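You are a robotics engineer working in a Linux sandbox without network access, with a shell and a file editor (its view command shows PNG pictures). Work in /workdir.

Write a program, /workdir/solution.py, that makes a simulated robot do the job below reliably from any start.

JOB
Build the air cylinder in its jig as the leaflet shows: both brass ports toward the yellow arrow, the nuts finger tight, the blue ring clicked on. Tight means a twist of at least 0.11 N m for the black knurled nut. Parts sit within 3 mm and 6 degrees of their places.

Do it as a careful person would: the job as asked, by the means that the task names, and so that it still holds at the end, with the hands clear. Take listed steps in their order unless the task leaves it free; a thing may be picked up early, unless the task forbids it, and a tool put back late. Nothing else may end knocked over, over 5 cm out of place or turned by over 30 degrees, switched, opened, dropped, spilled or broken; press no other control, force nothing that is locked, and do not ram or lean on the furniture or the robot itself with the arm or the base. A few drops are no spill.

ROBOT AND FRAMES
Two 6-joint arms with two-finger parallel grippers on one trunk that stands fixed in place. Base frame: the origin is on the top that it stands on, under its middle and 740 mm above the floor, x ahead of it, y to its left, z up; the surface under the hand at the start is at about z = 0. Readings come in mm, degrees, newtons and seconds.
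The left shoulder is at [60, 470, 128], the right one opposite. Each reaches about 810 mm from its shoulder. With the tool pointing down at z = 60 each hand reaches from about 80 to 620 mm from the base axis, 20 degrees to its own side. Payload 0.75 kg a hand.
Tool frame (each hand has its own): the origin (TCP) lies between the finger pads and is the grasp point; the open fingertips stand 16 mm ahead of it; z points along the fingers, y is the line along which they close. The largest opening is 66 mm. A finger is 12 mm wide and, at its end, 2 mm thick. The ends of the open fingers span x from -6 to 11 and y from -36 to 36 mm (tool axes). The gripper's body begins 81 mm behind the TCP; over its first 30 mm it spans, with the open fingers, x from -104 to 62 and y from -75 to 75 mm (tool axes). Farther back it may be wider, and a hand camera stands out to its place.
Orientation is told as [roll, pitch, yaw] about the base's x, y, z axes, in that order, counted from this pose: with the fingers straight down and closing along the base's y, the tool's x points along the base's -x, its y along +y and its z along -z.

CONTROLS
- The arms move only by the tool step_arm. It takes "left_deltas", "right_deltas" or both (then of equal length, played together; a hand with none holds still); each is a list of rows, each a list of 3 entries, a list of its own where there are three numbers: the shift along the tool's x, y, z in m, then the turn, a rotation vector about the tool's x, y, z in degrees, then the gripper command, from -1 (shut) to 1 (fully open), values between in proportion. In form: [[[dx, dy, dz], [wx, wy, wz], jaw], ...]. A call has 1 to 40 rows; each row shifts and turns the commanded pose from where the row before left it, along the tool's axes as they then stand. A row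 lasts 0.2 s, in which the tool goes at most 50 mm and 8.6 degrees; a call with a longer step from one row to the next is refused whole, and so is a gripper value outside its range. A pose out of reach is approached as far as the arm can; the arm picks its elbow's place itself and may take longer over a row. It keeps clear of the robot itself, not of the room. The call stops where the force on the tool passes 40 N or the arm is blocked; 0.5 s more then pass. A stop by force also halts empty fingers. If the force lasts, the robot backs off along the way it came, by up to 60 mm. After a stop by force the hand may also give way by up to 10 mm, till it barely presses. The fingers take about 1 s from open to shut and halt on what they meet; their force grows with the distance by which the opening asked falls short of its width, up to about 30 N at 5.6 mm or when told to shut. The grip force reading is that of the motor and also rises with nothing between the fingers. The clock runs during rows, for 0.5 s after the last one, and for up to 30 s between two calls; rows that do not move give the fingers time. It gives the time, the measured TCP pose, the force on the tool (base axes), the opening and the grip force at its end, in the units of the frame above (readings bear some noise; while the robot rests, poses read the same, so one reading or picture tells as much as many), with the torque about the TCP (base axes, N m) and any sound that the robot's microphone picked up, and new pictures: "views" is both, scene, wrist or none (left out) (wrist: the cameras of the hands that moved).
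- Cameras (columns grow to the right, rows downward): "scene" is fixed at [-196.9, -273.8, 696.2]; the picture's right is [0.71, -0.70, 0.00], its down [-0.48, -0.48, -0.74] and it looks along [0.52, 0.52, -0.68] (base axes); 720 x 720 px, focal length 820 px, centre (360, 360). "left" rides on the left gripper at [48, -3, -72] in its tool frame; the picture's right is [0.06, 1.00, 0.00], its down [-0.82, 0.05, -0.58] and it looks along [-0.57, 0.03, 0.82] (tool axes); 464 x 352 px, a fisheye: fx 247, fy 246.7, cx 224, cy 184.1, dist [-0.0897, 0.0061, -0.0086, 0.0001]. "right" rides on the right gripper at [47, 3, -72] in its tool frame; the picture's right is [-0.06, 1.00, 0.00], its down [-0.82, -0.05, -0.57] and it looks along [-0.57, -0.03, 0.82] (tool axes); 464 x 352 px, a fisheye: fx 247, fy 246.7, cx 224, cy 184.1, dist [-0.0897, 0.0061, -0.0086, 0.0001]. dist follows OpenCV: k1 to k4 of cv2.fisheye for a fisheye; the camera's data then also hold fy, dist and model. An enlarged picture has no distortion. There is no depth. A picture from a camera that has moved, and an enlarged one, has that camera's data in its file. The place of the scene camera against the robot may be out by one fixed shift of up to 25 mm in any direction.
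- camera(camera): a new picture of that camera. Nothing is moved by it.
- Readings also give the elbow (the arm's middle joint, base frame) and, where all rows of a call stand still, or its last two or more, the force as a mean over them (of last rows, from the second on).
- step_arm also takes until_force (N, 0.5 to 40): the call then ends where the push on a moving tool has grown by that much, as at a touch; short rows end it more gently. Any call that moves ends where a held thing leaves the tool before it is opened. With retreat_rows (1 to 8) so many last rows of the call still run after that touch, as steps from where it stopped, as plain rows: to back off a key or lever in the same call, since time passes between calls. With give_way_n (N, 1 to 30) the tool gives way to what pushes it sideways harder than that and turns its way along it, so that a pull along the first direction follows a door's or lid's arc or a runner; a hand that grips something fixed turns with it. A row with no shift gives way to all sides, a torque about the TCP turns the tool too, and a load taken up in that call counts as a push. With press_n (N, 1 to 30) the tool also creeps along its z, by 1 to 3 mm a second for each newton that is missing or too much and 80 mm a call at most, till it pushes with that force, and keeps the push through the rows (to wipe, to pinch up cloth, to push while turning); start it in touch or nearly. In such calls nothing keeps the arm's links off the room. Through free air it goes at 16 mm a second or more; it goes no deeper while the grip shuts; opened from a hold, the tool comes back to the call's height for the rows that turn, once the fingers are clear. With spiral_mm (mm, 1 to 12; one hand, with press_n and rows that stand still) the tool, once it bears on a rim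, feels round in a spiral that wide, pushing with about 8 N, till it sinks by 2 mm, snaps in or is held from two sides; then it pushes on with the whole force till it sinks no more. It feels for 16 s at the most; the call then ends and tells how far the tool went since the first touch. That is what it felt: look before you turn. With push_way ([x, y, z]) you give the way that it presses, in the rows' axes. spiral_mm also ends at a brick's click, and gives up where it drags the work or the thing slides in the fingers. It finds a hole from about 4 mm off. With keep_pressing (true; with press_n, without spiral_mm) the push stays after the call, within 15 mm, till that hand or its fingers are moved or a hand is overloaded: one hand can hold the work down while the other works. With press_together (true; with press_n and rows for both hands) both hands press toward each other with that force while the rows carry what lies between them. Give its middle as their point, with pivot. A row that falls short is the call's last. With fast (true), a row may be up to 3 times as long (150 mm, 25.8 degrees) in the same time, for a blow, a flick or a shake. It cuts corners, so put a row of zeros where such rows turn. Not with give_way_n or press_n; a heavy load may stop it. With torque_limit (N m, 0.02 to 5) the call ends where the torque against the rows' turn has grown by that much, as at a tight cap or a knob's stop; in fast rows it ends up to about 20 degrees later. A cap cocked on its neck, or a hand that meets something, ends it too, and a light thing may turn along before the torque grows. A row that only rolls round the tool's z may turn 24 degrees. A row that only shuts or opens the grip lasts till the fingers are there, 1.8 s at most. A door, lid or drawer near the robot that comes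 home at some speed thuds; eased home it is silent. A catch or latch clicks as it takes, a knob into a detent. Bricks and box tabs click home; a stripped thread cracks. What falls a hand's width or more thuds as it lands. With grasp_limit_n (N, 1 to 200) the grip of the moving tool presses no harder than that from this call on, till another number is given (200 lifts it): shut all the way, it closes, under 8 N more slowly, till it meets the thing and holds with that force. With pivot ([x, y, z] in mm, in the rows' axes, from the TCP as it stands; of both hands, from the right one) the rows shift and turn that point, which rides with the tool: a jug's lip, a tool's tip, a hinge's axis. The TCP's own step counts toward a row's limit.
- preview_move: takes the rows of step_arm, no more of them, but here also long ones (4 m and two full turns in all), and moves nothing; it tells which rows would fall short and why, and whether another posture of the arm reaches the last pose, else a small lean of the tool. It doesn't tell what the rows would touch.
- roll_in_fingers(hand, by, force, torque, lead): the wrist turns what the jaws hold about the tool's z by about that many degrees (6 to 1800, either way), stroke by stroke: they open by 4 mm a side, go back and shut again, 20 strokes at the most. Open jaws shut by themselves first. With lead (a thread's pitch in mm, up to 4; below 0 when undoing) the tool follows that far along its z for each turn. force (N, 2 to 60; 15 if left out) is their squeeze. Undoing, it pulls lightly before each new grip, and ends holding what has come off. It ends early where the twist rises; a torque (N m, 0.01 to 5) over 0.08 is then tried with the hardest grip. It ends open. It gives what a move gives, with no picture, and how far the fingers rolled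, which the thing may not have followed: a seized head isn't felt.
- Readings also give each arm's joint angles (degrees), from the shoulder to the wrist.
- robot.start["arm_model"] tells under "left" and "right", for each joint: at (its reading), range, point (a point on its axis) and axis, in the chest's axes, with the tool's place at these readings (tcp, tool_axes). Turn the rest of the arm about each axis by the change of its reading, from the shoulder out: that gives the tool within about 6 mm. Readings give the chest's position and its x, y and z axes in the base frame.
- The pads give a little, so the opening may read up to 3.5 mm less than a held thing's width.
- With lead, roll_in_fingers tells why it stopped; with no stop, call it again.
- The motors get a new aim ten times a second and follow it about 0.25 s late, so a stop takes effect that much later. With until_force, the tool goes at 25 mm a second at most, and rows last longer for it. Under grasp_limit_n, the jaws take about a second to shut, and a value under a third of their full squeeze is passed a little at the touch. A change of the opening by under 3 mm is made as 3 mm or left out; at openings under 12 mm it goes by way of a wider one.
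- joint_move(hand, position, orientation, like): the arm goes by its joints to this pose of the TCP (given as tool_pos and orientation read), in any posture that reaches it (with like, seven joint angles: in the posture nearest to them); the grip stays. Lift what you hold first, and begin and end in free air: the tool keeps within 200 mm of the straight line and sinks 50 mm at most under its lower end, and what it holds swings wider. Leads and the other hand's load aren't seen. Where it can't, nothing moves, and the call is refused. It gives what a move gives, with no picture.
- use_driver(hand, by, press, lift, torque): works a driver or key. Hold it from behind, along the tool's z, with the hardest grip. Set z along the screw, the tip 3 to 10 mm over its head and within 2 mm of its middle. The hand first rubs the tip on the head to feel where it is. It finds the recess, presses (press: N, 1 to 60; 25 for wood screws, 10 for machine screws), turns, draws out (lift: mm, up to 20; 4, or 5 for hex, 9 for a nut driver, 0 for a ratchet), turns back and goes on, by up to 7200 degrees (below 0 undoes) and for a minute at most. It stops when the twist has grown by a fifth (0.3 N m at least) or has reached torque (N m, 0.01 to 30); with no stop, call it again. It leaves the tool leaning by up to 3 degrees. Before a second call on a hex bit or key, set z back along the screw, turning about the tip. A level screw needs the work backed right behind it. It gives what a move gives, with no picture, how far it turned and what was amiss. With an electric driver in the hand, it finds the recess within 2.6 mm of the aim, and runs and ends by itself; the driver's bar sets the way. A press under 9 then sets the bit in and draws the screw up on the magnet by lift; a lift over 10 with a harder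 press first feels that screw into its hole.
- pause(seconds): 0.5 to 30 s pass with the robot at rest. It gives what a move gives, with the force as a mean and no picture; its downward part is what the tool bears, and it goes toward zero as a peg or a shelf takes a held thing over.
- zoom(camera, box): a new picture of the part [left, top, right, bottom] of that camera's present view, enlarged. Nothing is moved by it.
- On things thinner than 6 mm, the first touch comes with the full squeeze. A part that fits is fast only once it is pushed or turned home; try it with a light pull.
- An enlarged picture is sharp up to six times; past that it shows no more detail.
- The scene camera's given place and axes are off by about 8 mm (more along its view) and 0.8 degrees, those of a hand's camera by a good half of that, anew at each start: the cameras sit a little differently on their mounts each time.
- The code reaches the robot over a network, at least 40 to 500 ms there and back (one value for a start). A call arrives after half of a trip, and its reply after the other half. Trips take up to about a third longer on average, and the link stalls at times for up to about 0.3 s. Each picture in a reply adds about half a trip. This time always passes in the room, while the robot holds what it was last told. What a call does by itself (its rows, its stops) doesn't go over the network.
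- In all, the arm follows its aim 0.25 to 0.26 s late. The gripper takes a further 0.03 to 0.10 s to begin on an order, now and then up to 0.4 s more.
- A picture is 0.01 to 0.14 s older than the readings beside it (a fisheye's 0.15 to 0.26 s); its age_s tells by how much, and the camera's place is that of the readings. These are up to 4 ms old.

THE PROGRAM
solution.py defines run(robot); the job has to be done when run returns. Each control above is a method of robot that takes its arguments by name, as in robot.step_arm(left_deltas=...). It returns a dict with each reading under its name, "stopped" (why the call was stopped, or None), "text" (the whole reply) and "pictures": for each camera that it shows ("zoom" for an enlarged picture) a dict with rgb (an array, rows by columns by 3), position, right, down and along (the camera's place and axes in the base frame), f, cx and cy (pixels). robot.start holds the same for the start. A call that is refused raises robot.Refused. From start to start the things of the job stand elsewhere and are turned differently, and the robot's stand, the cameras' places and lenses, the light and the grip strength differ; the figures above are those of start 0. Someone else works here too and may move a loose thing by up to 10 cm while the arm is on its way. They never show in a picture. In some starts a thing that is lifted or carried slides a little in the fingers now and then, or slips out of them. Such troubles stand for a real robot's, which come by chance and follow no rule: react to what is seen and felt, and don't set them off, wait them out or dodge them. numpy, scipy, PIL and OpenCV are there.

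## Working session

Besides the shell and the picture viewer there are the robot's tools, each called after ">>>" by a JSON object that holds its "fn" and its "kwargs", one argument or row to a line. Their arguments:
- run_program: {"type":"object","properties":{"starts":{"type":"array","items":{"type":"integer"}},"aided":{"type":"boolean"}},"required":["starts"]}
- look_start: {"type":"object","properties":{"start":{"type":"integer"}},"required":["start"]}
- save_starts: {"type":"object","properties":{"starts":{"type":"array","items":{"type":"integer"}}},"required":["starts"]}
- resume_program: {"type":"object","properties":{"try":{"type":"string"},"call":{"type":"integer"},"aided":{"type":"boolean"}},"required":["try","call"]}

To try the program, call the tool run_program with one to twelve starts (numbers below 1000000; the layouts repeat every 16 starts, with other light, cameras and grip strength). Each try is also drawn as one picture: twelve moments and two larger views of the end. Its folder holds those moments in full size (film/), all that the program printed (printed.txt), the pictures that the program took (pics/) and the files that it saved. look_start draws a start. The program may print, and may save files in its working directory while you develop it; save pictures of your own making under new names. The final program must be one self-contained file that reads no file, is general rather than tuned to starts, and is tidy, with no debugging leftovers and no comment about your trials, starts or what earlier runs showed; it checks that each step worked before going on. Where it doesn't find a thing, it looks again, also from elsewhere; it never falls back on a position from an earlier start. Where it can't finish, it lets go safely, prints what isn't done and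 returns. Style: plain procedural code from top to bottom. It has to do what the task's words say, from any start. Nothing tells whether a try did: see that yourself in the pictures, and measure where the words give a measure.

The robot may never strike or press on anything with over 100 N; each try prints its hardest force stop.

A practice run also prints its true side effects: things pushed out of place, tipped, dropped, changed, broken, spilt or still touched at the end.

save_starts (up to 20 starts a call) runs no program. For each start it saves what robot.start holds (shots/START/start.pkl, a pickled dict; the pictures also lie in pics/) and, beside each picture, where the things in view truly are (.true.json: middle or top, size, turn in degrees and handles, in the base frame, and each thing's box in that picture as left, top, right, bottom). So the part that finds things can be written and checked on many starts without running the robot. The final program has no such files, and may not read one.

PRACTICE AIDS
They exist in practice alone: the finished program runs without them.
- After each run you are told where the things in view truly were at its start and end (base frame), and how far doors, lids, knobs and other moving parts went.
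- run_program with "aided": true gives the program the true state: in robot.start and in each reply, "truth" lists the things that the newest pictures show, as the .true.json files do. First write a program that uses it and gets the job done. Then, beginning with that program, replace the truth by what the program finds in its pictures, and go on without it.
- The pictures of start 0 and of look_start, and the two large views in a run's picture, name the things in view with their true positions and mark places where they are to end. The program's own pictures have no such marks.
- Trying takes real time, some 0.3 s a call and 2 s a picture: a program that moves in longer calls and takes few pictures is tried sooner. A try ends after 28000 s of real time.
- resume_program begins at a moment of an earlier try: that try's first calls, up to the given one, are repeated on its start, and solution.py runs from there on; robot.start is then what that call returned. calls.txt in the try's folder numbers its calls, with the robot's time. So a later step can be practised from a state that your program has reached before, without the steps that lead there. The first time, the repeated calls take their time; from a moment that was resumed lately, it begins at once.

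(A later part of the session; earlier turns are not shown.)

```bash
cd /workdir && cat src/a_base.py src/b_shapes.py
```

```text
"""Builds the tie-rod air cylinder in its jig.

Lengths are in mm and angles in radians unless a name or a remark says otherwise. A pose is a
4 x 4 matrix. A part's frame has its origin in the middle of its foot and its port toward -x.
"""
import itertools
import pickle  #dev
import time  #dev

import cv2
import numpy as np
from scipy.spatial import ConvexHull
from scipy.spatial.transform import Rotation

DEG = np.pi / 180
HANDS = ("left", "right")
CORNERS = ((1, 1), (-1, 1), (-1, -1), (1, -1))
inv = np.linalg.inv
norm = np.linalg.norm


class Trouble(Exception):
    """A step did not work out."""


# ---------------------------------------------------------------- poses

def turn(axis, angle):
    """The pose that turns by angle about the x (0), y (1) or z (2) axis."""
    pose = np.eye(4)
    i, j = (axis + 1) % 3, (axis + 2) % 3
    pose[i, i] = pose[j, j] = np.cos(angle)
    pose[j, i] = np.sin(angle)
    pose[i, j] = -pose[j, i]
    return pose


def at(x=0.0, y=0.0, z=0.0, yaw=0.0):
    pose = turn(2, yaw)
    pose[:3, 3] = x, y, z
    return pose


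def nudge(step):
    """The pose given by a shift and a rotation vector."""
    pose = at(*step[:3])
    pose[:3, :3] = cv2.Rodrigues(np.array(step[3:], float))[0]
    return pose


def rotvec(matrix):
    axis = np.array([matrix[2, 1] - matrix[1, 2], matrix[0, 2] - matrix[2, 0], matrix[1, 0] - matrix[0, 1]])
    size = np.sqrt(axis @ axis) + 1e-15
    return axis * np.arctan2(size, matrix[0, 0] + matrix[1, 1] + matrix[2, 2] - 1) / size


def offset(pose, origin):
    """Shift and rotation vector that lead from origin to pose, along the base's axes."""
    return np.concatenate([pose[:3, 3] - origin[:3, 3], rotvec(pose[:3, :3] @ origin[:3, :3].T)])


def carry(pose, points):
    return np.asarray(points, float) @ pose[:3, :3].T + pose[:3, 3]


def yaw_of(pose):
    return np.arctan2(pose[1, 0], pose[0, 0])


def tilt_of(pose):
    return np.arccos(np.clip(pose[2, 2], -1, 1))


def wrap(angle):
    return (angle + np.pi) % (2 * np.pi) - np.pi


def apart(a, b):
    """The level distance between two poses."""
    return norm(a[:2, 3] - b[:2, 3])


def raised(pose, height):
    return at(z=height) @ pose


DOWN = turn(1, np.pi)


# ---------------------------------------------------------------- arm kinematics

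SHOULDER = {"left": np.array([60, 470, 128.1]), "right": np.array([60, -470, 128.1])}
MIRROR = {"left": np.array([-1, 1, 1, -1, 1, -1]), "right": np.ones(6)}
ELBOW_OUT, UPPER_ARM, FOREARM, WRIST_TO_TCP = 59.55, 300.0, 300.0, 199.9
JOINT_LOW = np.array([-170, -95, 22, -120, 15, -170]) * DEG
JOINT_HIGH = np.array([170, 66, 170, 120, 121, 170]) * DEG

# What the readings miss: joint offsets, the shoulder's place and lean, the sag of three joints
# and the camera's seat on the gripper. FLAW_SIZE is how large each usually is.
FLAW_SIZE = np.r_[np.array([1, 1, 1, 2.5, 2.5, 2.5]) * DEG, 8, 8, 8, np.array([.3, .3, .5, .5, .3]) * DEG,
                  4, 4, 4, np.full(3, .4 * DEG)]
USUAL_SAG = np.array([-.7, -.35, 0]) * DEG

ARM = {}    # for each hand: joints, commanded pose, jaws, calibration and load
WORLD = {}  # the jig's pose, the parts, and where the wall, the leaflet and low clutter are


def elbow_pose(hand, q):
    return at(*SHOULDER[hand], q[0]) @ turn(1, q[1]) @ at(ELBOW_OUT, 0, UPPER_ARM) @ turn(1, q[2])


def forward(hand, q):
    return elbow_pose(hand, q) @ at(0, 0, FOREARM, q[3]) @ turn(1, q[4]) @ at(0, 0, WRIST_TO_TCP, q[5])


def inverse(hand, pose):
    """The elbow-up joints for a pose as it would be read, or None if it is too far."""
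    wrist = pose[:3, 3] - WRIST_TO_TCP * pose[:3, 2] - SHOULDER[hand]
    upper, crook = np.hypot(ELBOW_OUT, UPPER_ARM), np.arctan2(ELBOW_OUT, UPPER_ARM)
    cosine = (wrist @ wrist - upper ** 2 - FOREARM ** 2) / (2 * upper * FOREARM)
    if abs(cosine) > 1:
        return None
    bend = np.arccos(cosine)
    waist = np.arctan2(wrist[1], wrist[0])
    shoulder = (np.arctan2(np.hypot(*wrist[:2]), wrist[2]) - crook
                - np.arctan2(FOREARM * np.sin(bend), upper + FOREARM * cosine))
    rest = (turn(2, waist) @ turn(1, shoulder + bend + crook))[:3, :3].T @ pose[:3, :3]
    return np.array([waist, shoulder, bend + crook, np.arctan2(rest[1, 2], rest[0, 2]),
                     np.arccos(np.clip(rest[2, 2], -1, 1)), np.arctan2(rest[2, 1], -rest[2, 0])])


def own_weight(q):
    """How much of the arm's weight each joint bears, as a share of the most it ever does."""
    fore, tool = np.sin(q[1] + q[2]), np.sin(q[1] + q[2] + q[4])
    return np.array([0, .6 * np.sin(q[1] + .2) + .4 * fore + .1 * tool, fore + .25 * tool, 0, tool, 0])


def joint_error(q, flaws):
    """How far the joints truly stand from their readings q."""
    error = flaws[:6].copy()
    error[[1, 2, 4]] += (flaws[11:14] + USUAL_SAG) * (own_weight(q)[[1, 2, 4]] - [.7, 1, 0])
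    return error


def stand_error(hand, flaws):
    return nudge([*(SHOULDER[hand] + flaws[6:9]), *flaws[9:11], 0]) @ at(*-SHOULDER[hand])


def true_pose(hand, q, flaws=None):
    """Where the tool truly is when the joints read q."""
    flaws = ARM[hand]["flaws"] if flaws is None else flaws
    return stand_error(hand, flaws) @ forward(hand, q + joint_error(q, flaws))


def elbow_side(hand, q):
    """How far to the left the end of the upper arm is."""
    return SHOULDER[hand][1] + UPPER_ARM * np.sin(q[0]) * np.sin(q[1])


def joints_for(hand, pose):
    """The joint readings at which the tool truly is at pose, or None if it is out of reach."""
    flaws = ARM[hand]["flaws"]
    q = bent = inverse(hand, inv(stand_error(hand, flaws)) @ pose)
    if bent is None:
        return None
    for _ in range(3):
        q = bent - joint_error(q, flaws)
    return q if (q > JOINT_LOW).all() and (q < JOINT_HIGH).all() and elbow_side(hand, q) < WORLD["wall"] else None


def camera_seat(hand, flaws=None):
    """The pose of a hand's camera in its tool frame."""
    flaws = ARM[hand]["flaws"] if flaws is None else flaws
    return at(*flaws[14:17]) @ ARM[hand]["seat"] @ nudge([0, 0, 0, *flaws[17:20]])


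def tool_pose(hand):
    return true_pose(hand, ARM[hand]["q"])


def read_pose(reply, hand):
    pose = at(*reply[hand + "_tool_pos"])
    pose[:3, :3] = Rotation.from_euler("xyz", reply[hand + "_orientation"], degrees=True).as_matrix()
    return pose @ DOWN


def read_joints(reply, hand):
    """The joint angles, sharpened with the reading of the tool's pose."""
    q = np.delete(reply[hand + "_joint angles"], 2) * MIRROR[hand] * DEG
    pose = forward(hand, q)
    slopes = np.array([offset(forward(hand, q + 1e-5 * unit), pose) / 1e-5 for unit in np.eye(6)]).T
    trust = 1 / np.r_[np.full(3, .12), np.full(3, .045 * DEG)]
    rows = np.vstack([slopes * trust[:, None], np.eye(6) / (.04 * DEG)])
    misses = np.r_[offset(read_pose(reply, hand), pose) * trust, np.zeros(6)]
    return q + np.linalg.lstsq(rows, misses, rcond=None)[0]
# ---------------------------------------------------------------- shapes
# A shape has edges (rows of a point and its tangent), upright tubes whose outline depends on the
# view (x, y, radius, foot, top), and solids that hide what lies behind them: convex blocks (rows
# of planes) and upright rounds (x, y, bore radius, radius, foot, top).

ROD_OUT, ROD_TOP = 22.0, 120.0
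PLATE_TOP, CAP_THICK, SPIGOT, BARREL_LONG, PISTON_LONG = 10.0, 24.0, 5.0, 64.0, 123.0
NUT_TALL = 16.0


def line(start, end, count):
    start, way = np.array(start, float), np.subtract(end, start, dtype=float)
    return np.c_[start + (np.arange(count)[:, None] + .5) / count * way, np.tile(way / norm(way), (count, 1))]


def circle(radius, z, count, x=0.0, y=0.0):
    angle = (np.arange(count) + .5) * 2 * np.pi / count
    cos, sin = np.cos(angle), np.sin(angle)
    return np.c_[x + radius * cos, y + radius * sin, np.full(count, z), -sin, cos, np.zeros(count)]


def outline(corners, count):
    return np.vstack([line(a, b, count) for a, b in zip(corners, corners[1:] + corners[:1])])


def moved(pose, edges):
    return np.c_[carry(pose, edges[:, :3]), edges[:, 3:] @ pose[:3, :3].T]


def fourfold(*edges):
    return np.vstack([moved(turn(2, k * np.pi / 2), np.vstack(edges)) for k in range(4)])


def hull(points):
    return np.unique(ConvexHull(points).equations.round(6), axis=0)


def box(xs, ys, zs):
    return hull(list(itertools.product(xs, ys, zs)))


def shape(edges, tubes=(), blocks=(), rounds=()):
    return {"edges": np.vstack(edges), "tubes": list(tubes), "blocks": list(blocks), "rounds": list(rounds)}


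def cap_outline(z):
    return fourfold(line([28.9, -22, z], [28.9, 22, z], 16), circle(6.9, z, 16, 22, 22)[:4])


def cap_block(foot):
    rim = fourfold(circle(7, 0, 8, 22, 22)[:2], line([29, -44, 0], [29, 44, 0], 2))[:, :2]
    return hull([[x, y, z] for x, y in rim for z in (foot, foot + CAP_THICK)])


def finger_shape(gap):
    edges, blocks = [], []
    for side in (1, -1):
        def point(x, y, z):
            return [x, side * (gap / 2 + y - .1), z]
        edges += [line(point(9.57, 0, 16), point(-.44, 0, 16), 10),
                  line(point(-.44, 0, 16), point(-10.76, 2.86, -14), 20),
                  line(point(9.57, 1.62, 16), point(13.3, 11, -4), 20)]
        blocks.append(hull([point(x, y, 17) for x in (-1.5, 10.5) for y in (0, 3)]
                           + [point(x, y, -64) for x in (-29, 27) for y in (3, 44)]))
    return shape(edges, blocks=blocks)


def tipped(solid, underside, pitch, middle):
    """A shape that has tipped toward -x by pitch degrees, and lies with its height middle over the origin."""
    upright = dict(solid, edges=np.vstack([solid["edges"], underside["edges"]]),
                   tubes=solid["tubes"] + underside["tubes"])
    frame = turn(2, np.pi) @ turn(1, pitch * DEG) @ at(z=-middle)
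    frame = raised(frame, -carry(frame, upright["edges"][:, :3])[:, 2].min())
    edges = moved(frame, upright["edges"])
    bounds = zip(edges[:, :3].min(0), edges[:, :3].max(0))
    return dict(shape([edges], blocks=[box(*bounds)]), upright=upright, frame=frame)


RODS = [(a * ROD_OUT, b * ROD_OUT) for a, b in CORNERS]
PLATE = np.array([55.4, 59.4])
BOLTS = [(a * 44.95, b * 48.95) for a, b in CORNERS]
SHAPES = {
    "jig": shape(
        [outline([[*(PLATE * corner), PLATE_TOP] for corner in CORNERS], 24),
         outline([[-39.7, 0, PLATE_TOP], [-54, 12.3, PLATE_TOP], [-54, -12.3, PLATE_TOP]], 8),
         fourfold(outline([[35 + 3.58 * a, 16.1 * b, 17.8] for a, b in CORNERS], 6),
                  line([29.45, -16, 15.6], [29.45, 16, 15.6], 6)),
         *[circle(8.75, 11.6, 18, x, y) for x, y in BOLTS]],
        blocks=[box((-PLATE[0], PLATE[0]), (-PLATE[1], PLATE[1]), (0, PLATE_TOP))],
        rounds=[(x, y, 0, 6.5, 0, 17) for x, y in BOLTS]),
    "end cap": shape(
        [cap_outline(23.6), cap_outline(0), circle(17.8, 29, 36), circle(19.7, 27, 36),
         *[circle(2.05, ROD_TOP, 8, x, y) for x, y in RODS]],
        tubes=[(x, y, 2.92, CAP_THICK, ROD_TOP - 3) for x, y in RODS],
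        blocks=[cap_block(0)],
        rounds=[(0, 0, 0, 19.7, 0, 27)] + [(x, y, 0, 3, 0, ROD_TOP - 1.5) for x, y in RODS]),
    "barrel": shape(
        [circle(22.9, BARREL_LONG - .2, 48), circle(20.4, BARREL_LONG - .2, 48), circle(23, 0, 36)],
        tubes=[(0, 0, 23, 0, BARREL_LONG)],
        rounds=[(0, 0, 20.2, 23, 0, BARREL_LONG)]),
    "piston": shape(
        [circle(18.9, 16.8, 36), circle(7.98, 16.8, 14), circle(4.9, PISTON_LONG, 16),
         *[circle(19.65, z, 24) for z in (2, 4.6, 11.1, 13.7)]],
        tubes=[(0, 0, 19.65, 1, 16), (0, 0, 7.98, 17, 96), (0, 0, 5.5, 109, PISTON_LONG - 2)],
        rounds=[(0, 0, 0, 19.65, 0, 16), (0, 0, 0, 8, 0, 101), (0, 0, 0, 5.5, 0, PISTON_LONG - 1)]),
    "front cap": shape(
        [cap_outline(28.8), cap_outline(SPIGOT), circle(13.8, 32, 28), circle(8.45, 32, 22),
         *[circle(3.46, 29, 12, x, y) for x, y in RODS]],
        blocks=[cap_block(SPIGOT)],
        rounds=[(0, 0, 0, 13.8, 0, 32)]),
    "ring": shape(
        [circle(13, 0, 30), circle(13, 8.2, 30), circle(11, 9, 16), circle(8.2, 11, 26), circle(8.25, .1, 20)],
        tubes=[(0, 0, 13, 0, 8.2)],
        rounds=[(0, 0, 8.2, 13, 0, 8.2), (0, 0, 8.2, 9.2, 0, 10.9)]),
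    "nut": shape(
        [circle(7.9, 15.8, 28), circle(7.9, 3.4, 28), circle(6.5, 0, 20), circle(3.35, NUT_TALL, 16)],
        tubes=[(0, 0, 7.9, 3.4, NUT_TALL)],
        rounds=[(0, 0, 0, 7.9, 3.4, NUT_TALL), (0, 0, 0, 6.5, 0, NUT_TALL)]),
}
UNDERSIDES = {
    "end cap": shape([circle(2.9, CAP_THICK, 8, x, y) for x, y in RODS], [(x, y, 6.9, 0, CAP_THICK) for x, y in RODS]),
    "barrel": shape([circle(20.4, .2, 48)]),
    "piston": shape([circle(18.9, 0, 36)]),
    "front cap": shape([circle(17.8, 0, 36), circle(19.7, 2, 36), circle(8.45, 0, 22),
                        *[circle(3.46, SPIGOT, 12, x, y) for x, y in RODS]],
                       [(x, y, 6.9, SPIGOT, SPIGOT + CAP_THICK) for x, y in RODS]),
    "ring": shape([circle(12.9, 0, 4)]),
    "nut": shape([circle(3.35, 0, 16)], [(0, 0, 6.5, 0, 3.4)]),
}
# The forms in which a part may have fallen: the part, how far it has tipped, its height over the
# form's origin, and the form to which a quarter turn brings it back.
FALLEN = {"lying end cap": ("end cap", 92.4, 40, "end cap"), "lying barrel": ("barrel", 90, 32, "barrel"),
          "lying piston": ("piston", 97.7, 50, "piston"), "lying front cap": ("front cap", 90, 17, "front cap"),
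          "lying ring": ("ring", 90, 4, "ring"), "lying nut": ("nut", 90, 9, "nut"),
          "overturned front cap": ("front cap", 180, 0, "lying front cap"),
          "overturned ring": ("ring", 180, 0, "lying ring"), "overturned nut": ("nut", 180, 0, "lying nut")}
SHAPES.update({form: tipped(SHAPES[kind], UNDERSIDES[kind], pitch, middle)
               for form, (kind, pitch, middle, _) in FALLEN.items()})
ROUND = ("barrel", "piston", "ring", "nut", "overturned ring", "overturned nut")
TALL = {kind: solid["edges"][:, 2].max() for kind, solid in SHAPES.items()}
WIDE = {kind: norm(solid["edges"][:, :2], axis=1).max() for kind, solid in SHAPES.items()}


def hidden(points, eye, solid):
    """Which points a shape hides from the eye; all are given in the shape's frame."""
    if "upright" in solid:
        back = inv(solid["frame"])
        return hidden(carry(back, points), carry(back, eye), solid["upright"])
    skin = .35
    ray = eye - points
    ray /= norm(ray, axis=1)[:, None]
    ray[np.abs(ray) < 1e-9] = 1e-9
    hit = np.zeros(len(points), bool)
    for planes in solid["blocks"]:
        closing = ray @ planes[:, :3].T + 1e-12
        reach = -(points @ planes[:, :3].T + planes[:, 3] + skin) / closing
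        hit |= np.where(closing < 0, reach, 0).max(1).clip(0) < np.where(closing > 0, reach, np.inf).min(1)
    level = (ray[:, :2] ** 2).sum(1)
    for x, y, bore, radius, foot, top in solid["rounds"]:
        ends = (np.array([[foot + skin], [top - skin]]) - points[:, 2]) / ray[:, 2]
        beside = points[:, :2] - [x, y]
        nearest = -(beside * ray[:, :2]).sum(1) / level
        miss = (beside ** 2).sum(1) / level - nearest ** 2
        half = np.sqrt(((radius - skin) ** 2 / level - miss).clip(0))
        enter, leave = np.maximum(ends.min(0), nearest - half).clip(0), np.minimum(ends.max(0), nearest + half)
        inner = np.sqrt(((bore + skin) ** 2 / level - miss).clip(0)) if bore else -np.inf
        hit |= (enter < leave) & ((enter < nearest - inner) | (leave > nearest + inner))
    return hit


def seen_edges(solid, pose, eye, others=()):
    """The edges of a shape, in its frame, that the eye can see past the other (shape, pose) pairs."""
    if "upright" in solid:
        return moved(solid["frame"], seen_edges(solid["upright"], pose @ solid["frame"], eye, others))
    local = carry(inv(pose), eye)
    edges = [solid["edges"]]
    for x, y, radius, foot, top in solid["tubes"]:
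        toward = np.arctan2(local[1] - y, local[0] - x)
        half = np.arccos(min(1, radius / (np.hypot(local[0] - x, local[1] - y) + 1e-9)))
        for angle in (toward + half, toward - half):
            side = [x + radius * np.cos(angle), y + radius * np.sin(angle)]
            edges.append(line(side + [foot], side + [top], int(3 + (top - foot) / 6)))
    edges = np.vstack(edges)
    edges = edges[~hidden(edges[:, :3], local, solid)]
    for other, place in others:
        back = inv(place)
        edges = edges[~hidden(carry(back @ pose, edges[:, :3]), carry(back, eye), other)]
    return edges
```

```bash
cd /workdir && cat src/g_survey.py
```

```text
# ---------------------------------------------------------------- finding the things

ROWS = {"left": (120, 280, 440), "right": (-40, -200)}
COLUMNS, TILE = (120, 300, 480), 105
SHIFTS = itertools.cycle([(-40, -80), (70, -30), (-90, 30), (30, 50)])
KINDS = ("end cap", "barrel", "piston", "front cap", "ring", "nut")
FACE = {"end cap": (12, 29), "barrel": (21.7, 64), "piston": (14, 17), "front cap": (21, 29),
        "nut": (5.7, 16), "ring": (11, 9)}      # radius and height of a circle on each part's upper face
PORT_HEIGHT = {"end cap": 14, "front cap": 17, "overturned front cap": 15}
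SURE = .55                                      # the share of a part's edges that must be found


def look_down_at(robot, hand, x, y):
    """Brings the camera over a spot of the top; gives False where it cannot get there."""
    side = -1 if hand == "left" else 1
    outward = np.arctan2(y - SHOULDER[hand][1], x - SHOULDER[hand][0])
    pose = vantage(hand, np.array([x, y + 20 * side, 0.0]), 250, wrap(side * np.pi / 2 - outward) / DEG)
    if pose is not None:
        make_way(robot, hand)
        travel(robot, hand, pose)
    return pose is not None


def wide_picture(robot, hand):
    return enlarge(robot, hand, 110, 0, 340, 230)


def strip_pictures(robot, hand, xs, y):
    """Pictures of the top round these spots, and a wide one."""
    tiles = [grid([x - TILE, x + TILE], [y - TILE, y + TILE], [0]) for x in xs]
    return [photograph(robot, hand, tile) for tile in tiles] + [wide_picture(robot, hand)]


def learn_arm(robot, hand):
    """Calibrates an arm by looking at the jig from several sides, and at its own fingers."""
    for view in ((0, 0, 0), (110, 0, 0), (-110, 0, 0), (-40, 22, -80), (0, 22, 0), (40, 22, 80)):
        pose = vantage(hand, WORLD["jig"][:3, 3], 215, *view)
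        if pose is not None:
            travel(robot, hand, pose)
            measure_jig(robot, hand)
    if sum(sight[0] == hand for sight in SIGHTS) < 3:
        raise Trouble(f"the {hand} camera cannot make out the jig")
    for gap in (20, WIDEST):
        measure_fingers(robot, hand, gap)


def first_look(robot):
    """Finds the jig, calibrates both arms and gives pictures of the whole top."""
    for hand in HANDS:
        unbend(robot, hand)
    for x, y in ((260, 170), (300, 50), (200, 120), (300, 320)):
        if WORLD["jig"] is None and look_down_at(robot, "left", x, y):
            find_jig(robot, "left", wide_picture(robot, "left"))
    if WORLD["jig"] is None:
        raise Trouble("the jig is nowhere to be seen")
    pictures = []
    for hand in HANDS:
        make_way(robot, hand)
        learn_arm(robot, hand)
        for y in ROWS[hand]:
            if look_down_at(robot, hand, COLUMNS[1], y):
                if abs(y - WORLD["jig"][1, 3]) > 100:
                    measure_jig(robot, hand)
                pictures += strip_pictures(robot, hand, COLUMNS, y)
    return [locate(picture) for picture in pictures]


def second_look(robot):
    """Pictures of the whole top, each time from other places between those of the first look."""
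    pictures, (ahead, aside) = [], next(SHIFTS)
    for hand in reversed(HANDS):
        for y in np.add(ROWS[hand], aside):
            if look_down_at(robot, hand, COLUMNS[1] + ahead, y):
                pictures += strip_pictures(robot, hand, COLUMNS, y)
    return pictures


def map_leaflet(pictures):
    """Notes for each y where the green top ends at the leaflet's foot."""
    green = np.any([shows(picture, "green", TABLE) & in_view(picture, TABLE) for picture in pictures], axis=0)
    green = cv2.morphologyEx(green.reshape(len(TABLE_X), -1).astype(np.uint8), cv2.MORPH_OPEN, np.ones((5, 5)))
    ends = np.maximum((green * TABLE_X[:, None]).max(0), 380).astype(np.float32)[None]
    ends = cv2.morphologyEx(ends, cv2.MORPH_CLOSE, np.ones((1, 41)))
    WORLD["leaflet"] = cv2.erode(ends, np.ones((1, 5)))[0]


def on_plate(margin):
    """For each spot of the top, whether it is under the jig's plate or within so many mm of it."""
    return (np.abs(carry(inv(WORLD["jig"]), TABLE)[:, :2]) <= PLATE + margin).all(1)


def open_top():
    """For each spot of the top, whether a part could stand there."""
    free = ~on_plate(3) & (TABLE[:, 0] < np.interp(TABLE[:, 1], TABLE_Y, WORLD["leaflet"]))
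    for x, y, _, radius, _, _ in ROOM["rounds"]:
        free &= np.hypot(TABLE[:, 0] - x, TABLE[:, 1] - y) > radius - 15
    return free


def covered(pictures, free):
    """A map of the free spots at which the pictures show neither the top nor a known part."""
    things = standing()
    seen = np.array([in_view(picture, TABLE, things) for picture in pictures])
    green = np.array([shows(picture, "green", TABLE) for picture in pictures])
    spots = seen.any(0) & ~(seen & green).any(0) & free
    for solid, pose in things[1:]:
        spots &= norm(TABLE - pose[:3, 3], axis=1) > np.abs(solid["edges"][:, :2]).max() * 1.3 + 4
    return spots.reshape(len(TABLE_X), -1).astype(np.uint8)


def map_clutter(pictures):
    """Notes how far each spot is from the low things that are neither the jig nor a part."""
    WORLD["covered"] = covered(pictures, open_top())
    clutter = cv2.morphologyEx(WORLD["covered"], cv2.MORPH_OPEN, np.ones((7, 7)))
    WORLD["clutter"] = 3 * cv2.distanceTransform(1 - clutter, cv2.DIST_L2, 5) - 2


def strange_spots(pictures, free):
    """The middles of the things on the free spots that were not there at first, the largest first."""
    strange = covered(pictures, free) & 1 - cv2.dilate(WORLD["covered"], np.ones((5, 5)))
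    strange = cv2.dilate(cv2.erode(strange, np.ones((3, 3))), np.ones((9, 9)))
    _, _, sizes, middles = cv2.connectedComponentsWithStats(strange)
    dev_print("   strange", [(*(TABLE[0, :2] + 3 * middles[k, ::-1]).astype(int).tolist(), int(sizes[k, -1])) for k in np.argsort(-sizes[:, -1]) if k])  #dev
    return [at(*(TABLE[0, :2] + 3 * middles[k, ::-1])) for k in np.argsort(-sizes[:, -1]) if k]


def has_colour(kind, pose, picture, others):
    """Whether the part's upper face has its colour in the picture."""
    radius, height = FACE[kind]
    points = carry(pose, circle(radius, height, 24)[:, :3])
    points = points[in_view(picture, points, [(SHAPES[kind], pose), *others])]
    if len(points) < 6:
        return False
    share = {colour: shows(picture, colour, points).mean() for colour in colours(picture)}
    if kind == "ring":
        return share["blue"] > .5
    if kind == "nut":
        return share["dark"] > .6
    return share["bare"] + share["blue"] + share["yellow"] < .5


def measure(kind, guess, picture, level, height, others):
    """A loose part's pose in a picture, within so many mm of guess, and how well it fits (0 to 1)."""
    solid, square, tilt = SHAPES[kind], kind not in ROUND, 3 if kind in FALLEN else .3
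    pose = seek(solid, guess, picture, level, height, (-8, -4, 0, 4, 8) if square else (0,), others)
    pose, share, _ = fit(solid, pose, [picture], doubts(4, 1.5 + height / 2, tilt, 6 * square), others, reach=2)
    return pose, share


def clearest(kind, pose, pictures, others):
    """The pictures that show most of a part standing at pose, best first."""
    def worth(picture):
        edges = seen_edges(SHAPES[kind], pose, picture["eye"], (picture["fingers"], *others))
        count = inside(picture, project(picture, carry(pose, edges[:, :3]))).sum()
        return count * (picture["f"] / norm(pose[:3, 3] - picture["eye"])) ** .3
    return sorted((picture for picture in pictures if worth(picture) > 20), key=worth, reverse=True)


def vacant(spots, solid, others):
    """For each spot, whether a shape could stand there beside the other (shape, pose) pairs."""
    gaps = [norm(spots - pose[:3, 3], axis=1) - other["edges"][:, 0].max() for other, pose in others]
    return np.min(gaps + [np.full(len(spots), np.inf)], axis=0) > solid["edges"][:, 0].max() - 4


def hunt(kind, pictures, free, height=0):
    """The poses at which the pictures show such a part standing over the free spots, the surest first."""
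    solid, others = SHAPES[kind], standing()
    spots = TABLE[free & vacant(TABLE, solid, others[1:])] + [0, 0, height]
    tops = spots + [0, 0, FACE[kind][1]]
    seen = np.array([in_view(picture, tops, others) for picture in pictures])
    bare = np.array([shows(picture, "bare", tops) for picture in pictures]) & seen
    likely = seen.sum(0) > bare.sum(0) * (0 if kind == "ring" else 2)
    if kind == "ring":
        blue = np.any([shows(picture, "blue", tops) for picture in pictures], axis=0)
        likely &= norm(spots[:, None] - spots[blue][::3], axis=2).min(1, initial=99) < 12
    spots, seen = spots[likely], seen[:, likely]
    yaws = np.arange(0, 90, 10) * DEG if kind.endswith("cap") else [0]
    total, count = np.zeros((2, len(yaws), len(spots)))
    blocks = (spots // 60) @ [100, 1, 0]
    for block, (k, yaw) in itertools.product(np.unique(blocks), enumerate(yaws)):
        here = blocks == block
        for picture, views in zip(pictures, seen):
            if views[here].any():
                merit, number = likeness(solid, turn(2, yaw), spots[here], picture, 3, others)
                total[k, here] += merit * views[here]
                count[k, here] += number * views[here]
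    merits = total / (count + 30)
    found = []
    for _ in range(8 if kind == "nut" else 3):
        if not merits.size or merits.max() < .1:
            break
        k, index = np.unravel_index(merits.argmax(), merits.shape)
        guess = at(*spots[index], yaws[k])
        views = clearest(kind, guess, pictures, others)[:2]
        tries = [measure(kind, guess, picture, 4, 0, others) for picture in views]
        tries = [(pose, share * has_colour(kind, pose, view, others)) for (pose, share), view in zip(tries, views)]
        pose, share = max(tries, key=lambda result: result[1], default=(guess, 0))
        dev_print("   hunt", kind, spots[index][:2], "merit", merits.max().round(2), "share", np.round([t[1] for t in tries], 2))  #dev
        known = others[1:] + [(solid, other) for _, other in found]
        if share > SURE and merits.max() > .18 and vacant(pose[None, :3, 3], solid, known)[0]:
            found.append((share + merits.max(), at(*pose[:2, 3], height, yaw_of(pose))))
        merits[:, norm(spots - spots[index], axis=1) < 15] = 0
    return [pose for _, pose in sorted(found, key=lambda result: -result[0])]


def find_port(part, pictures):
    """Turns a cap's frame so that its brass port is toward -x, if the pictures show the port."""
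    patch = grid([-29.5, -31], np.arange(-6, 6.1, 1.5), PORT_HEIGHT[part["kind"]] + np.arange(-6, 6.1, 1.5))
    others, counts = standing(), []
    for k in range(4):
        points = carry(part["pose"] @ turn(2, k * np.pi / 2), patch)
        counts.append(max((shows(picture, "yellow", points) & in_view(picture, points, others)).sum()
                          for picture in pictures))
    dev_print("   port", part["kind"], np.array(counts))  #dev
    if max(counts) >= 10 + 3 * sorted(counts)[-2]:
        part.update(pose=part["pose"] @ turn(2, np.argmax(counts) * np.pi / 2), port=True)


def lose(part):
    """Notes that neither the place of a part is known nor how it lies."""
    part.update(state="lost", kind=FALLEN[part["kind"]][0] if part["kind"] in FALLEN else part["kind"])


def lost_parts():
    return [part for part in WORLD["parts"] if part["state"] == "lost"]


def find_parts(pictures, free):
    """Gives a pose to the lost parts that the pictures show on the free spots."""
    found = []
    for kind in KINDS:
        missing = [part for part in lost_parts() if part["kind"] == kind]
        for part, pose in zip(missing, hunt(kind, pictures, free) if missing and pictures else []):
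            part.update(pose=pose, state="loose", port=kind not in PORT_HEIGHT)
            found.append(part)
    for part in found:
        if not part["port"]:
            find_port(part, pictures)
    dev_print("found", [(p["kind"], *p["pose"][:2, 3].astype(int).tolist(), p["port"]) for p in found], "lost", [p["kind"] for p in lost_parts()])  #dev


def survey(robot):
    """Finds the jig, the parts and what else stands on the top."""
    pictures = first_look(robot)
    DEV["ids"] = [p["id"] for p in pictures]  #dev
    WORLD["work"] = raised(WORLD["jig"], PLATE_TOP)
    map_leaflet(pictures)
    find_parts(pictures, open_top())
    if lost_parts():
        more = second_look(robot)
        find_parts(more, open_top())
        pictures += more
    map_clutter(pictures)


def nearer_hand(pose):
    return "left" if pose[1, 3] > 0 else "right"


def close_pictures(robot, spot, radius):
    """Slanting pictures of what lies round a spot, from two sides."""
    hand, pictures = nearer_hand(spot), []
    make_way(robot, hand)
    for roll in (0, 110, -110, 55, -55):
        pose = vantage(hand, spot[:3, 3], 215, roll, 22, roll)
        if pose is not None and len(pictures) < 2:
            travel(robot, hand, pose)
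            pictures.append(photograph(robot, hand, around(spot, radius, 0, radius / 2)))
    return pictures


def propped(form, guess, pictures, others):
    """The likeliest pose near guess of a part that leans on a low thing or stands on one."""
    leans = np.vstack([circle(angle * DEG, 0, count)[:, :3] for angle, count in ((0, 1), (7, 8), (14, 12))])
    poses = [nudge([*guess[:2, 3], 0, *lean]) @ turn(2, yaw_of(guess) + yaw * DEG)
             for lean in leans for yaw in ((0,) if form in ROUND else (-4, 0, 4))]
    across = np.arange(-20, 21, 2.5)
    pose = likeliest(SHAPES[form], poses, grid(across, across, [0, 5, 10]), pictures, 2.5, others)
    return fit(SHAPES[form], pose, pictures, doubts(4, 4, 5, 5 * (form not in ROUND)), others, 4)[0]


def rate(form, guess, pictures, others):
    """How well a form near guess fits the pictures, the form, and its pose.

    An underside has faint edges, so an overturned form need not fit quite as well as the others.
    """
    poses, shares = zip(*(measure(form, guess, picture, 4, 2, others) for picture in pictures))
    pose = poses[0]
    if tilt_of(pose) < 4 * DEG:
        pose = at(*pose[:2, 3], CLUTTER_TOP * (guess[2, 3] > CLUTTER_TOP / 2), yaw_of(pose))
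    return np.mean(shares) + .09 * form.startswith("overturned"), form, pose


def identify(robot, part, spot):
    """Looks whether a part stands or lies near a spot, and if so notes its form and pose."""
    forms, others = [form for form in SHAPES if form.endswith(part["kind"])], standing(part)
    reach = .7 * max(WIDE[form] for form in forms) + 6
    pictures, across, results = close_pictures(robot, spot, 2 * reach), np.arange(-reach, reach, 2.5), []
    for form, picture in itertools.product(forms, pictures):
        poses = [at(*spot[:3, 3], yaw * DEG) for yaw in range(0, 1 if form in ROUND else 360, 4)]
        guess = likeliest(SHAPES[form], poses, grid(across, across, [0]), [picture], 2.5, others)
        results.append(rate(form, guess, pictures, others))
    if all(share < .72 for share, _, _ in results):
        results += [rate(form, propped(form, pose, pictures, others), pictures, others) for _, form, pose in results]
    share, form, pose = max(results, key=lambda result: result[0], default=(0, None, None))
    dev_print("   identify", spot[:3, 3].round(), [p["id"] for p in pictures], [(f, round(float(s), 2)) for s, f, _ in results], pose is not None and (pose[:3, 3].round(1), round(yaw_of(pose) / DEG), round(float(tilt_of(pose) / DEG), 1)))  #dev
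    if share > SURE:
        part.update(kind=form, state="loose", pose=pose, port=form not in PORT_HEIGHT)
        if not part["port"]:
            find_port(part, pictures)
    return share > SURE


def sift(robot, part, pictures, near):
    """Looks for a lost part, upright or fallen, at those spots of the pictures that are near."""
    if not pictures:
        return
    free = open_top() & near
    find_parts(pictures, free)
    on_low_things = (on_plate(0) | (WORLD["clutter"].ravel() < 0)) & near
    spots = [part["pose"]] * (part["state"] == "loose") + strange_spots(pictures, free)[:4]
    for spot in spots + hunt(part["kind"], pictures, on_low_things, CLUTTER_TOP)[:2]:
        if identify(robot, part, spot):
            break


def search(robot, part):
    """Looks for a lost part, first round its last place and then all over the top."""
    DEV["tag"] = "search " + part["kind"]  #dev
    if part["pose"] is not None:
        hand, (x, y), pictures = nearer_hand(part["pose"]), part["pose"][:2, 3], []
        for row in (y - 65, y + 65):
            if look_down_at(robot, hand, np.clip(x, 170, 380), row):
                pictures += strip_pictures(robot, hand, (x - 65, x + 65), row)
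        sift(robot, part, pictures, norm(TABLE[:, :2] - [x, y], axis=1) < 170)
    if part["state"] == "lost":
        sift(robot, part, second_look(robot), True)
    if part["state"] == "lost":
        raise Trouble(f"the {part['kind']} is nowhere to be seen")


def part_picture(robot, hand, kind, pose, margin=8):
    return photograph(robot, hand, around(pose, WIDE[kind] + margin, 0, min(TALL[kind], 90)))


def seek_port(robot, part):
    """Looks at a cap from one side after another till its port shows."""
    hand = nearer_hand(part["pose"])
    for corner in CORNERS:
        x, y, _ = carry(part["pose"], [*np.multiply(corner, 80), 0])
        if not part["port"] and look_down_at(robot, hand, np.clip(x, 130, 420), y):
            find_port(part, [part_picture(robot, hand, part["kind"], part["pose"])])
    if not part["port"]:
        lose(part)
        raise Trouble(f"the port of the {part['kind']} does not show")
```

```bash
cd /workdir && cat src/h_plan.py src/i_handle.py src/l_run.py
```

```text
# ---------------------------------------------------------------- choosing hands and grasps

# For each part: where the fingers take it (how far aside of its axis, and how high), its width
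# there, the opening to come with, and the directions (degrees) from which it can be taken.
GRASPS = {"end cap": (ROD_OUT, 62, 50, 66, (0, 90, 180, 270)), "barrel": (0, 54, 46, 62, (0,)),
          "piston": (0, 92, 16, 36, (0,)), "front cap": (0, 16, 58, 66, (0, 180)),
          "nut": (0, 9, 16, 28, (0,)), "ring": (0, 7.5, 26, 38, (0,)),
          "lying end cap": (0, 50, 50, 66, (0, 180)), "lying barrel": (0, 23, 46, 62, (0, 180)),
          "lying piston": (0, 15, 16, 36, (0, 180)), "lying front cap": (0, 47, 58, 66, (0, 180)),
          "lying nut": (0, 8, 16, 28, (0, 180)), "lying ring": (0, 13, 26, 38, (0, 180)),
          "overturned front cap": (0, 15, 58, 66, (0, 180)),
          "overturned nut": (0, 7, 16, 28, (180,)), "overturned ring": (0, 7, 26, 38, (180,))}
PAD = at(2.5, 0, 9)     # where the fingers hold, in the tool frame
LEANS = (0, 10, -10, 20, -20, 30, -30)
EASY = 42               # the comfort of a way with ample room and reach at both ends
DICE = np.random.default_rng(0)


def holds(kind, leans, goal):
    """The poses of the tool in a part's frame at which it can hold the part, with their costs, cheapest first.

    The gripper must stay off the top both now and with the part at the pose goal.
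    """
    aside, height, _, _, bearings = GRASPS[kind]
    shifts = ((0, 0), (3, 0), (3, 3)) if kind in ("nut", "ring") else ((0, 0),)
    found = []
    for lean, bearing, side, (x, z) in itertools.product(leans, bearings, (1, -1) if aside else (1,), shifts):
        hold = turn(2, bearing * DEG) @ at(-side * aside, 0, height) @ turn(1, lean * DEG) @ DOWN @ inv(PAD @ at(x))
        for pose in (np.eye(4), goal):
            tips = carry(pose @ hold, [[-1, 0, 16], [10, 0, 16]])[:, 2].min()
            hold = inv(pose) @ raised(pose @ hold, max(0, 1.5 - tips))
        hold = raised(hold, z)
        body = carry(hold, BODY)
        if min(distance(body, SHAPES[kind]), body[:, 2].min(), carry(goal, body)[:, 2].min()) > 8:
            found.append((hold, .2 * abs(lean) + .5 * (bearing != 0) + 2 * (side < 0) + x + z))
    return sorted(found, key=lambda item: item[1])


def turns(kind, pose):
    """The poses that are all the same for a part at pose."""
    step = 15 if kind in ROUND else 180 if kind == "lying barrel" else 360
    return [pose @ turn(2, yaw * DEG) for yaw in range(0, 360, step)]


def comfort(hand, tool, lift, swing, points, things):
    """How good a pose is for working at, for rising by lift and rolling by swing; None if it will not do.

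    After mishaps chance has a growing say, so that a bad way is not chosen again and again.
    """
    joints = [joints_for(hand, pose) for pose in (tool, raised(tool, lift))]
    if any(q is None for q in joints):
        return None
    spare = min(np.r_[q - JOINT_LOW, JOINT_HIGH - q, JOINT_HIGH[5] - abs(q[5]) - swing].min() for q in joints) / DEG
    bend = min(q[2] for q in joints) / DEG
    if spare < 4 or bend < 33:
        return None
    room = clearance(arm_points(hand, joints[0], points), things)
    whim = 2 * WORLD["retries"] * DICE.random()
    return None if room < .3 else 6 * np.log(min(room, 12)) + min(bend, 55) / 8 - abs(joints[0][5]) / 2 + whim


def best_of(hand, hold, poses, rise, swing, points, things):
    """The comfort and the pose of the best of a part's poses; rise is the height its foot must reach."""
    scores = [(comfort(hand, pose @ hold, rise - pose[2, 3], swing, points, things), pose) for pose in poses]
    return max((score for score in scores if score[0] is not None), key=lambda score: score[0], default=None)


def hover_lift(kind, hold):
    """How far a hand must rise from its hold for the fingertips to be well over the part."""
    return TALL[kind] + 14 - carry(hold, [4, 0, 16])[2]


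def plan(part, start, goals, rise, leans=LEANS, swing=0.0):
    """The best way to take a part from start to one of the goal poses, or None.

    Gives the hand, the tool's pose in the part's frame and the part's poses at both ends.
    """
    kind, things, ways = part["kind"], standing(part), []
    width, opening = GRASPS[kind][2:4]
    taking, leaving = (np.vstack([finger_points(gap), BODY]) for gap in (opening, min(width + 8, WIDEST)))
    for (hold, cost), hand in itertools.product(holds(kind, leans, goals[0]), HANDS):
        if ways and max(way[0] for way in ways) > EASY + 4 * WORLD["retries"] - cost:
            break
        first = best_of(hand, hold, turns(kind, start), start[2, 3] + hover_lift(kind, hold), 0, taking, things)
        last = first and best_of(hand, hold, goals, rise, swing, leaving, things)
        if last:
            ways.append((first[0] + last[0] - cost, hand, hold, first[1], last[1]))
    return max(ways, key=lambda way: way[0])[1:] if ways else None


def free_spots(kind, things, near):
    """Roomy spots of the top for setting a part down among these things, the handiest first."""
    spots, rim = grid(np.arange(110, 420, 30), np.arange(-150, 400, 30), [5]), circle(WIDE[kind], 0, 12)[:, :3]
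    room = np.array([clearance(spot + rim, things) for spot in spots])
    cost = norm(spots[:, :2] - near[:2, 3], axis=1) / 12 - room.clip(max=55)
    return [at(*spots[k, :2]) for k in np.argsort(cost) if room[k] > 12]


def plan_relay(part, *task):
    """A way to a spot of the top from which the part can be taken on as plan would for this task."""
    kind = part["kind"]
    for spot in free_spots(kind, standing(part), part["pose"] if kind in FALLEN else WORLD["jig"])[:20]:
        for yaw in (0,) if kind in ROUND else (0, 90, 45, 135, 180, 270, 225, 315):
            pose = spot @ turn(2, yaw * DEG)
            way = plan(part, pose, *task) and plan(part, part["pose"], turns(kind, pose), 25)
            if way:
                return way
    lose(part)
    raise Trouble(f"no hand can get at the {kind}")
# ---------------------------------------------------------------- taking and leaving parts

def sight_part(robot, hand, part, level, height):
    """Measures a loose part again; one that is not there any more counts as lost."""
    picture = part_picture(robot, hand, part["kind"], part["pose"], level)
    pose, share = measure(part["kind"], part["pose"], picture, level, height, standing(part))
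    dev_print("   sight", part["kind"], picture["id"], round(share, 2), offset(pose, part["pose"])[:3].round(1), (offset(pose, part["pose"])[3:] / DEG).round(1))  #dev
    if share < SURE - .1:
        lose(part)
        raise Trouble(f"the {part['kind']} is not where it was")
    part["pose"] = pose


def pick_up(robot, hand, part, hold):
    kind, arm = part["kind"], ARM[hand]
    width, opening = GRASPS[kind][2:4]
    DEV["tag"] = "pick " + kind  #dev
    make_way(robot, hand)
    set_jaws(robot, hand, opening)
    lift = hover_lift(kind, hold)
    travel(robot, hand, part["pose"] @ raised(hold, lift + 5))
    sight_part(robot, hand, part, 10, 4)
    settle(robot, hand, part["pose"] @ raised(hold, lift), 1.5, 3)
    glide(robot, hand, part["pose"] @ raised(hold, 3))
    sight_part(robot, hand, part, 4, 2)
    settle(robot, hand, part["pose"] @ hold, .9, 1)
    in_hand = inv(tool_pose(hand)) @ part["pose"]
    in_hand[1, 3] = 0
    set_jaws(robot, hand, 0)
    dev_print("picked", kind, "gap", arm["gap"], "in hand", offset(in_hand, inv(hold))[:3].round(1), "grip", DEV["reply"][hand + "_grasp_force"])  #dev
    if not width - 5 < arm["gap"] < width + 2:
        raise Trouble(f"the fingers did not close on the {kind}")
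    part.update({"state": "held", "in hand": in_hand, "gap": arm["gap"]})
    arm["held"] = part
    glide(robot, hand, raised(tool_pose(hand), 25))


def sight_in_hand(picture, part, others):
    """Measures how a held part sits in the fingers, where it may have slid or swung."""
    solid, tool = SHAPES[part["kind"]], picture["tool"]
    swung = [tool @ PAD @ turn(1, angle * DEG) @ inv(PAD) @ part["in hand"] for angle in range(-12, 13, 3)]
    shifts = grid(np.arange(-6, 6.1), [0], np.arange(-4, 15.1)) @ tool[:3, :3].T
    doubt = np.array([2.5, .3, 2.5, .7 * DEG, 5 * DEG, 1.5 * DEG * part["kind"].endswith("cap")])
    results = [fit(solid, guess, [picture], doubt, others, 2.5, inv(guess) @ tool @ PAD)
               for guess in (tool @ part["in hand"], likeliest(solid, swung, shifts, [picture], 1, others))]
    pose, share, _ = results[int(results[1][1] > results[0][1] + .08)]
    change = offset(inv(tool) @ pose, part["in hand"])  #dev
    dev_print("   in hand", part["kind"], picture["id"], round(results[0][1], 2), round(results[1][1], 2), change[:3].round(2), (change[3:] / DEG).round(1), "gap", picture["gap"])  #dev
    if share < .35:
        raise Trouble(f"the {part['kind']} cannot be made out in the fingers")
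    part["in hand"] = inv(tool) @ pose


def rise(robot, hand):
    """Lifts the open fingers clear of what stands round them."""
    tool = tool_pose(hand)
    tips = carry(tool, [4, 0, 16])
    tops = [pose[2, 3] + solid["edges"][:, 2].max() for solid, pose in standing() if norm(pose[:2, 3] - tips[:2]) < 60]
    clear = highest(hand, tool, tool[2, 3] + max(tops, default=20) + 12 - tips[2])
    if clear is not None:
        glide(robot, hand, true_pose(hand, clear))


def let_go(robot, hand):
    relax(robot, hand)
    ARM[hand]["held"] = None
    set_jaws(robot, hand, min(ARM[hand]["gap"] + 10, WIDEST))


def set_down(robot, hand, part, spot):
    DEV["tag"] = "set down " + part["kind"]  #dev
    travel(robot, hand, raised(spot @ inv(part["in hand"]), 25), 25)
    sight_in_hand(part_picture(robot, hand, part["kind"], tool_pose(hand) @ part["in hand"]), part, standing())
    glide(robot, hand, raised(spot @ inv(part["in hand"]), -5), 4)
    pose = tool_pose(hand) @ part["in hand"]
    part.update(state="loose", pose=at(*pose[:2, 3], 0, yaw_of(pose)))
    let_go(robot, hand)
    rise(robot, hand)


def put_aside(robot, hand, part):
    """Sets a held part down on a free spot nearby."""
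    pose, points, things = tool_pose(hand) @ part["in hand"], hand_points(hand), standing()
    relax(robot, hand)
    for more, spot in itertools.product((0, 90, -90, 180), free_spots(part["kind"], things, pose)[WORLD["retries"]:]):
        spot = spot @ turn(2, yaw_of(pose) + more * DEG)
        if comfort(hand, raised(spot @ inv(part["in hand"]), 3), 25, 0, points, things) is not None:
            return set_down(robot, hand, part, spot)
    raise Trouble(f"there is no room to set the {part['kind']} down")


def recover(robot):
    """After a mishap, sets down what is still held and takes the hands clear."""
    take_readings(robot.pause(seconds=1.5))
    for hand in HANDS:
        arm, part = ARM[hand], ARM[hand]["held"]
        if part and arm["gap"] < part["gap"] - 6.5:
            part["pose"], arm["held"] = tool_pose(hand) @ part["in hand"], None
            lose(part)
        elif part:
            put_aside(robot, hand, part)
        elif arm["opening"] <= ON_NUT and arm["gap"] > 3:
            let_go(robot, hand)
        rise(robot, hand)
# ---------------------------------------------------------------- the job

def clear_jig(robot, part):
    """Takes a small part away from the jig's edge, where the cylinder would stand in the hand's way."""
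    stand_up(robot, part)
    if distance(carry(inv(WORLD["jig"]), [part["pose"][:3, 3]]), SHAPES["jig"]) < WIDE[part["kind"]] + 8:
        relay(robot, part)


def fit_part(robot, part):
    """Puts a part on the work, wherever it is now; a nut is also spun down."""
    if part["state"] == "lost" and "seat" in part and apart(part["pose"], WORLD["work"]) < 45 and on_seat(robot, part):
        part.update(state="fitted", pose=WORLD["work"] @ raised(part["seat"], part["proud"]))
    stand_up(robot, part)
    if part["state"] == "loose":
        work = put_on(robot, part)
    elif part["kind"] == "nut":
        work = come_over(robot, part, GRASPS["nut"][3])
    if part["kind"] == "nut":
        run_down(robot, part, work)
    part["done"] = part["kind"] not in ("nut", "ring")


def fasten(robot, part):
    """Tightens a nut or clicks the ring on."""
    if part["state"] != "fitted":
        fit_part(robot, part)
    if part["kind"] == "nut":
        tighten(robot, part)
    else:
        click_on(robot, part)


def persist(robot, step, *part):
    """Does a step, and begins it anew after each mishap."""
    for attempt in range(8):
        WORLD["retries"] = attempt
        try:
            if attempt:
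                recover(robot)
            step(robot, *part)
            dev_snap(step.__name__ + "".join(str(k) for k, p in enumerate(WORLD["parts"]) for q in part if p is q))  #dev
            return
        except Trouble as trouble:
            print(f"Mishap: {trouble}.")
            dev_trouble(robot, trouble)  #dev
    raise Trouble("the same step has failed again and again")


def run(robot):
    robot = Counted(robot)  #dev
    wake(robot)
    stack = [{"kind": kind} for kind in ("end cap", "barrel", "piston", "front cap")]
    nuts, ring = [{"kind": "nut"} for _ in RODS], {"kind": "ring"}
    WORLD["parts"] = stack + nuts + [ring]
    for part in WORLD["parts"]:
        part.update(state="lost", pose=None, done=False)
    try:
        persist(robot, survey)
        for part in nuts + [ring]:
            persist(robot, clear_jig, part)
        for part in stack + nuts:
            persist(robot, fit_part, part)
        crosswise = sorted(nuts, key=lambda nut: nut["seat"][0, 3] * nut["seat"][1, 3] > 0)
        for part in crosswise + [ring]:
            persist(robot, fasten, part)
    except Trouble as trouble:
        print(f"Giving up: {trouble}.")
    try:
        recover(robot)
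        for hand in HANDS:
            park(robot, hand)
    except Trouble as trouble:
        print(f"The hands are not parked: {trouble}.")
    undone = [part["kind"] for part in WORLD["parts"] if not part["done"]]
    print("Not done: " + ", ".join(undone) + "." if undone else "The cylinder is built.")
    dev_end(robot)  #dev
```

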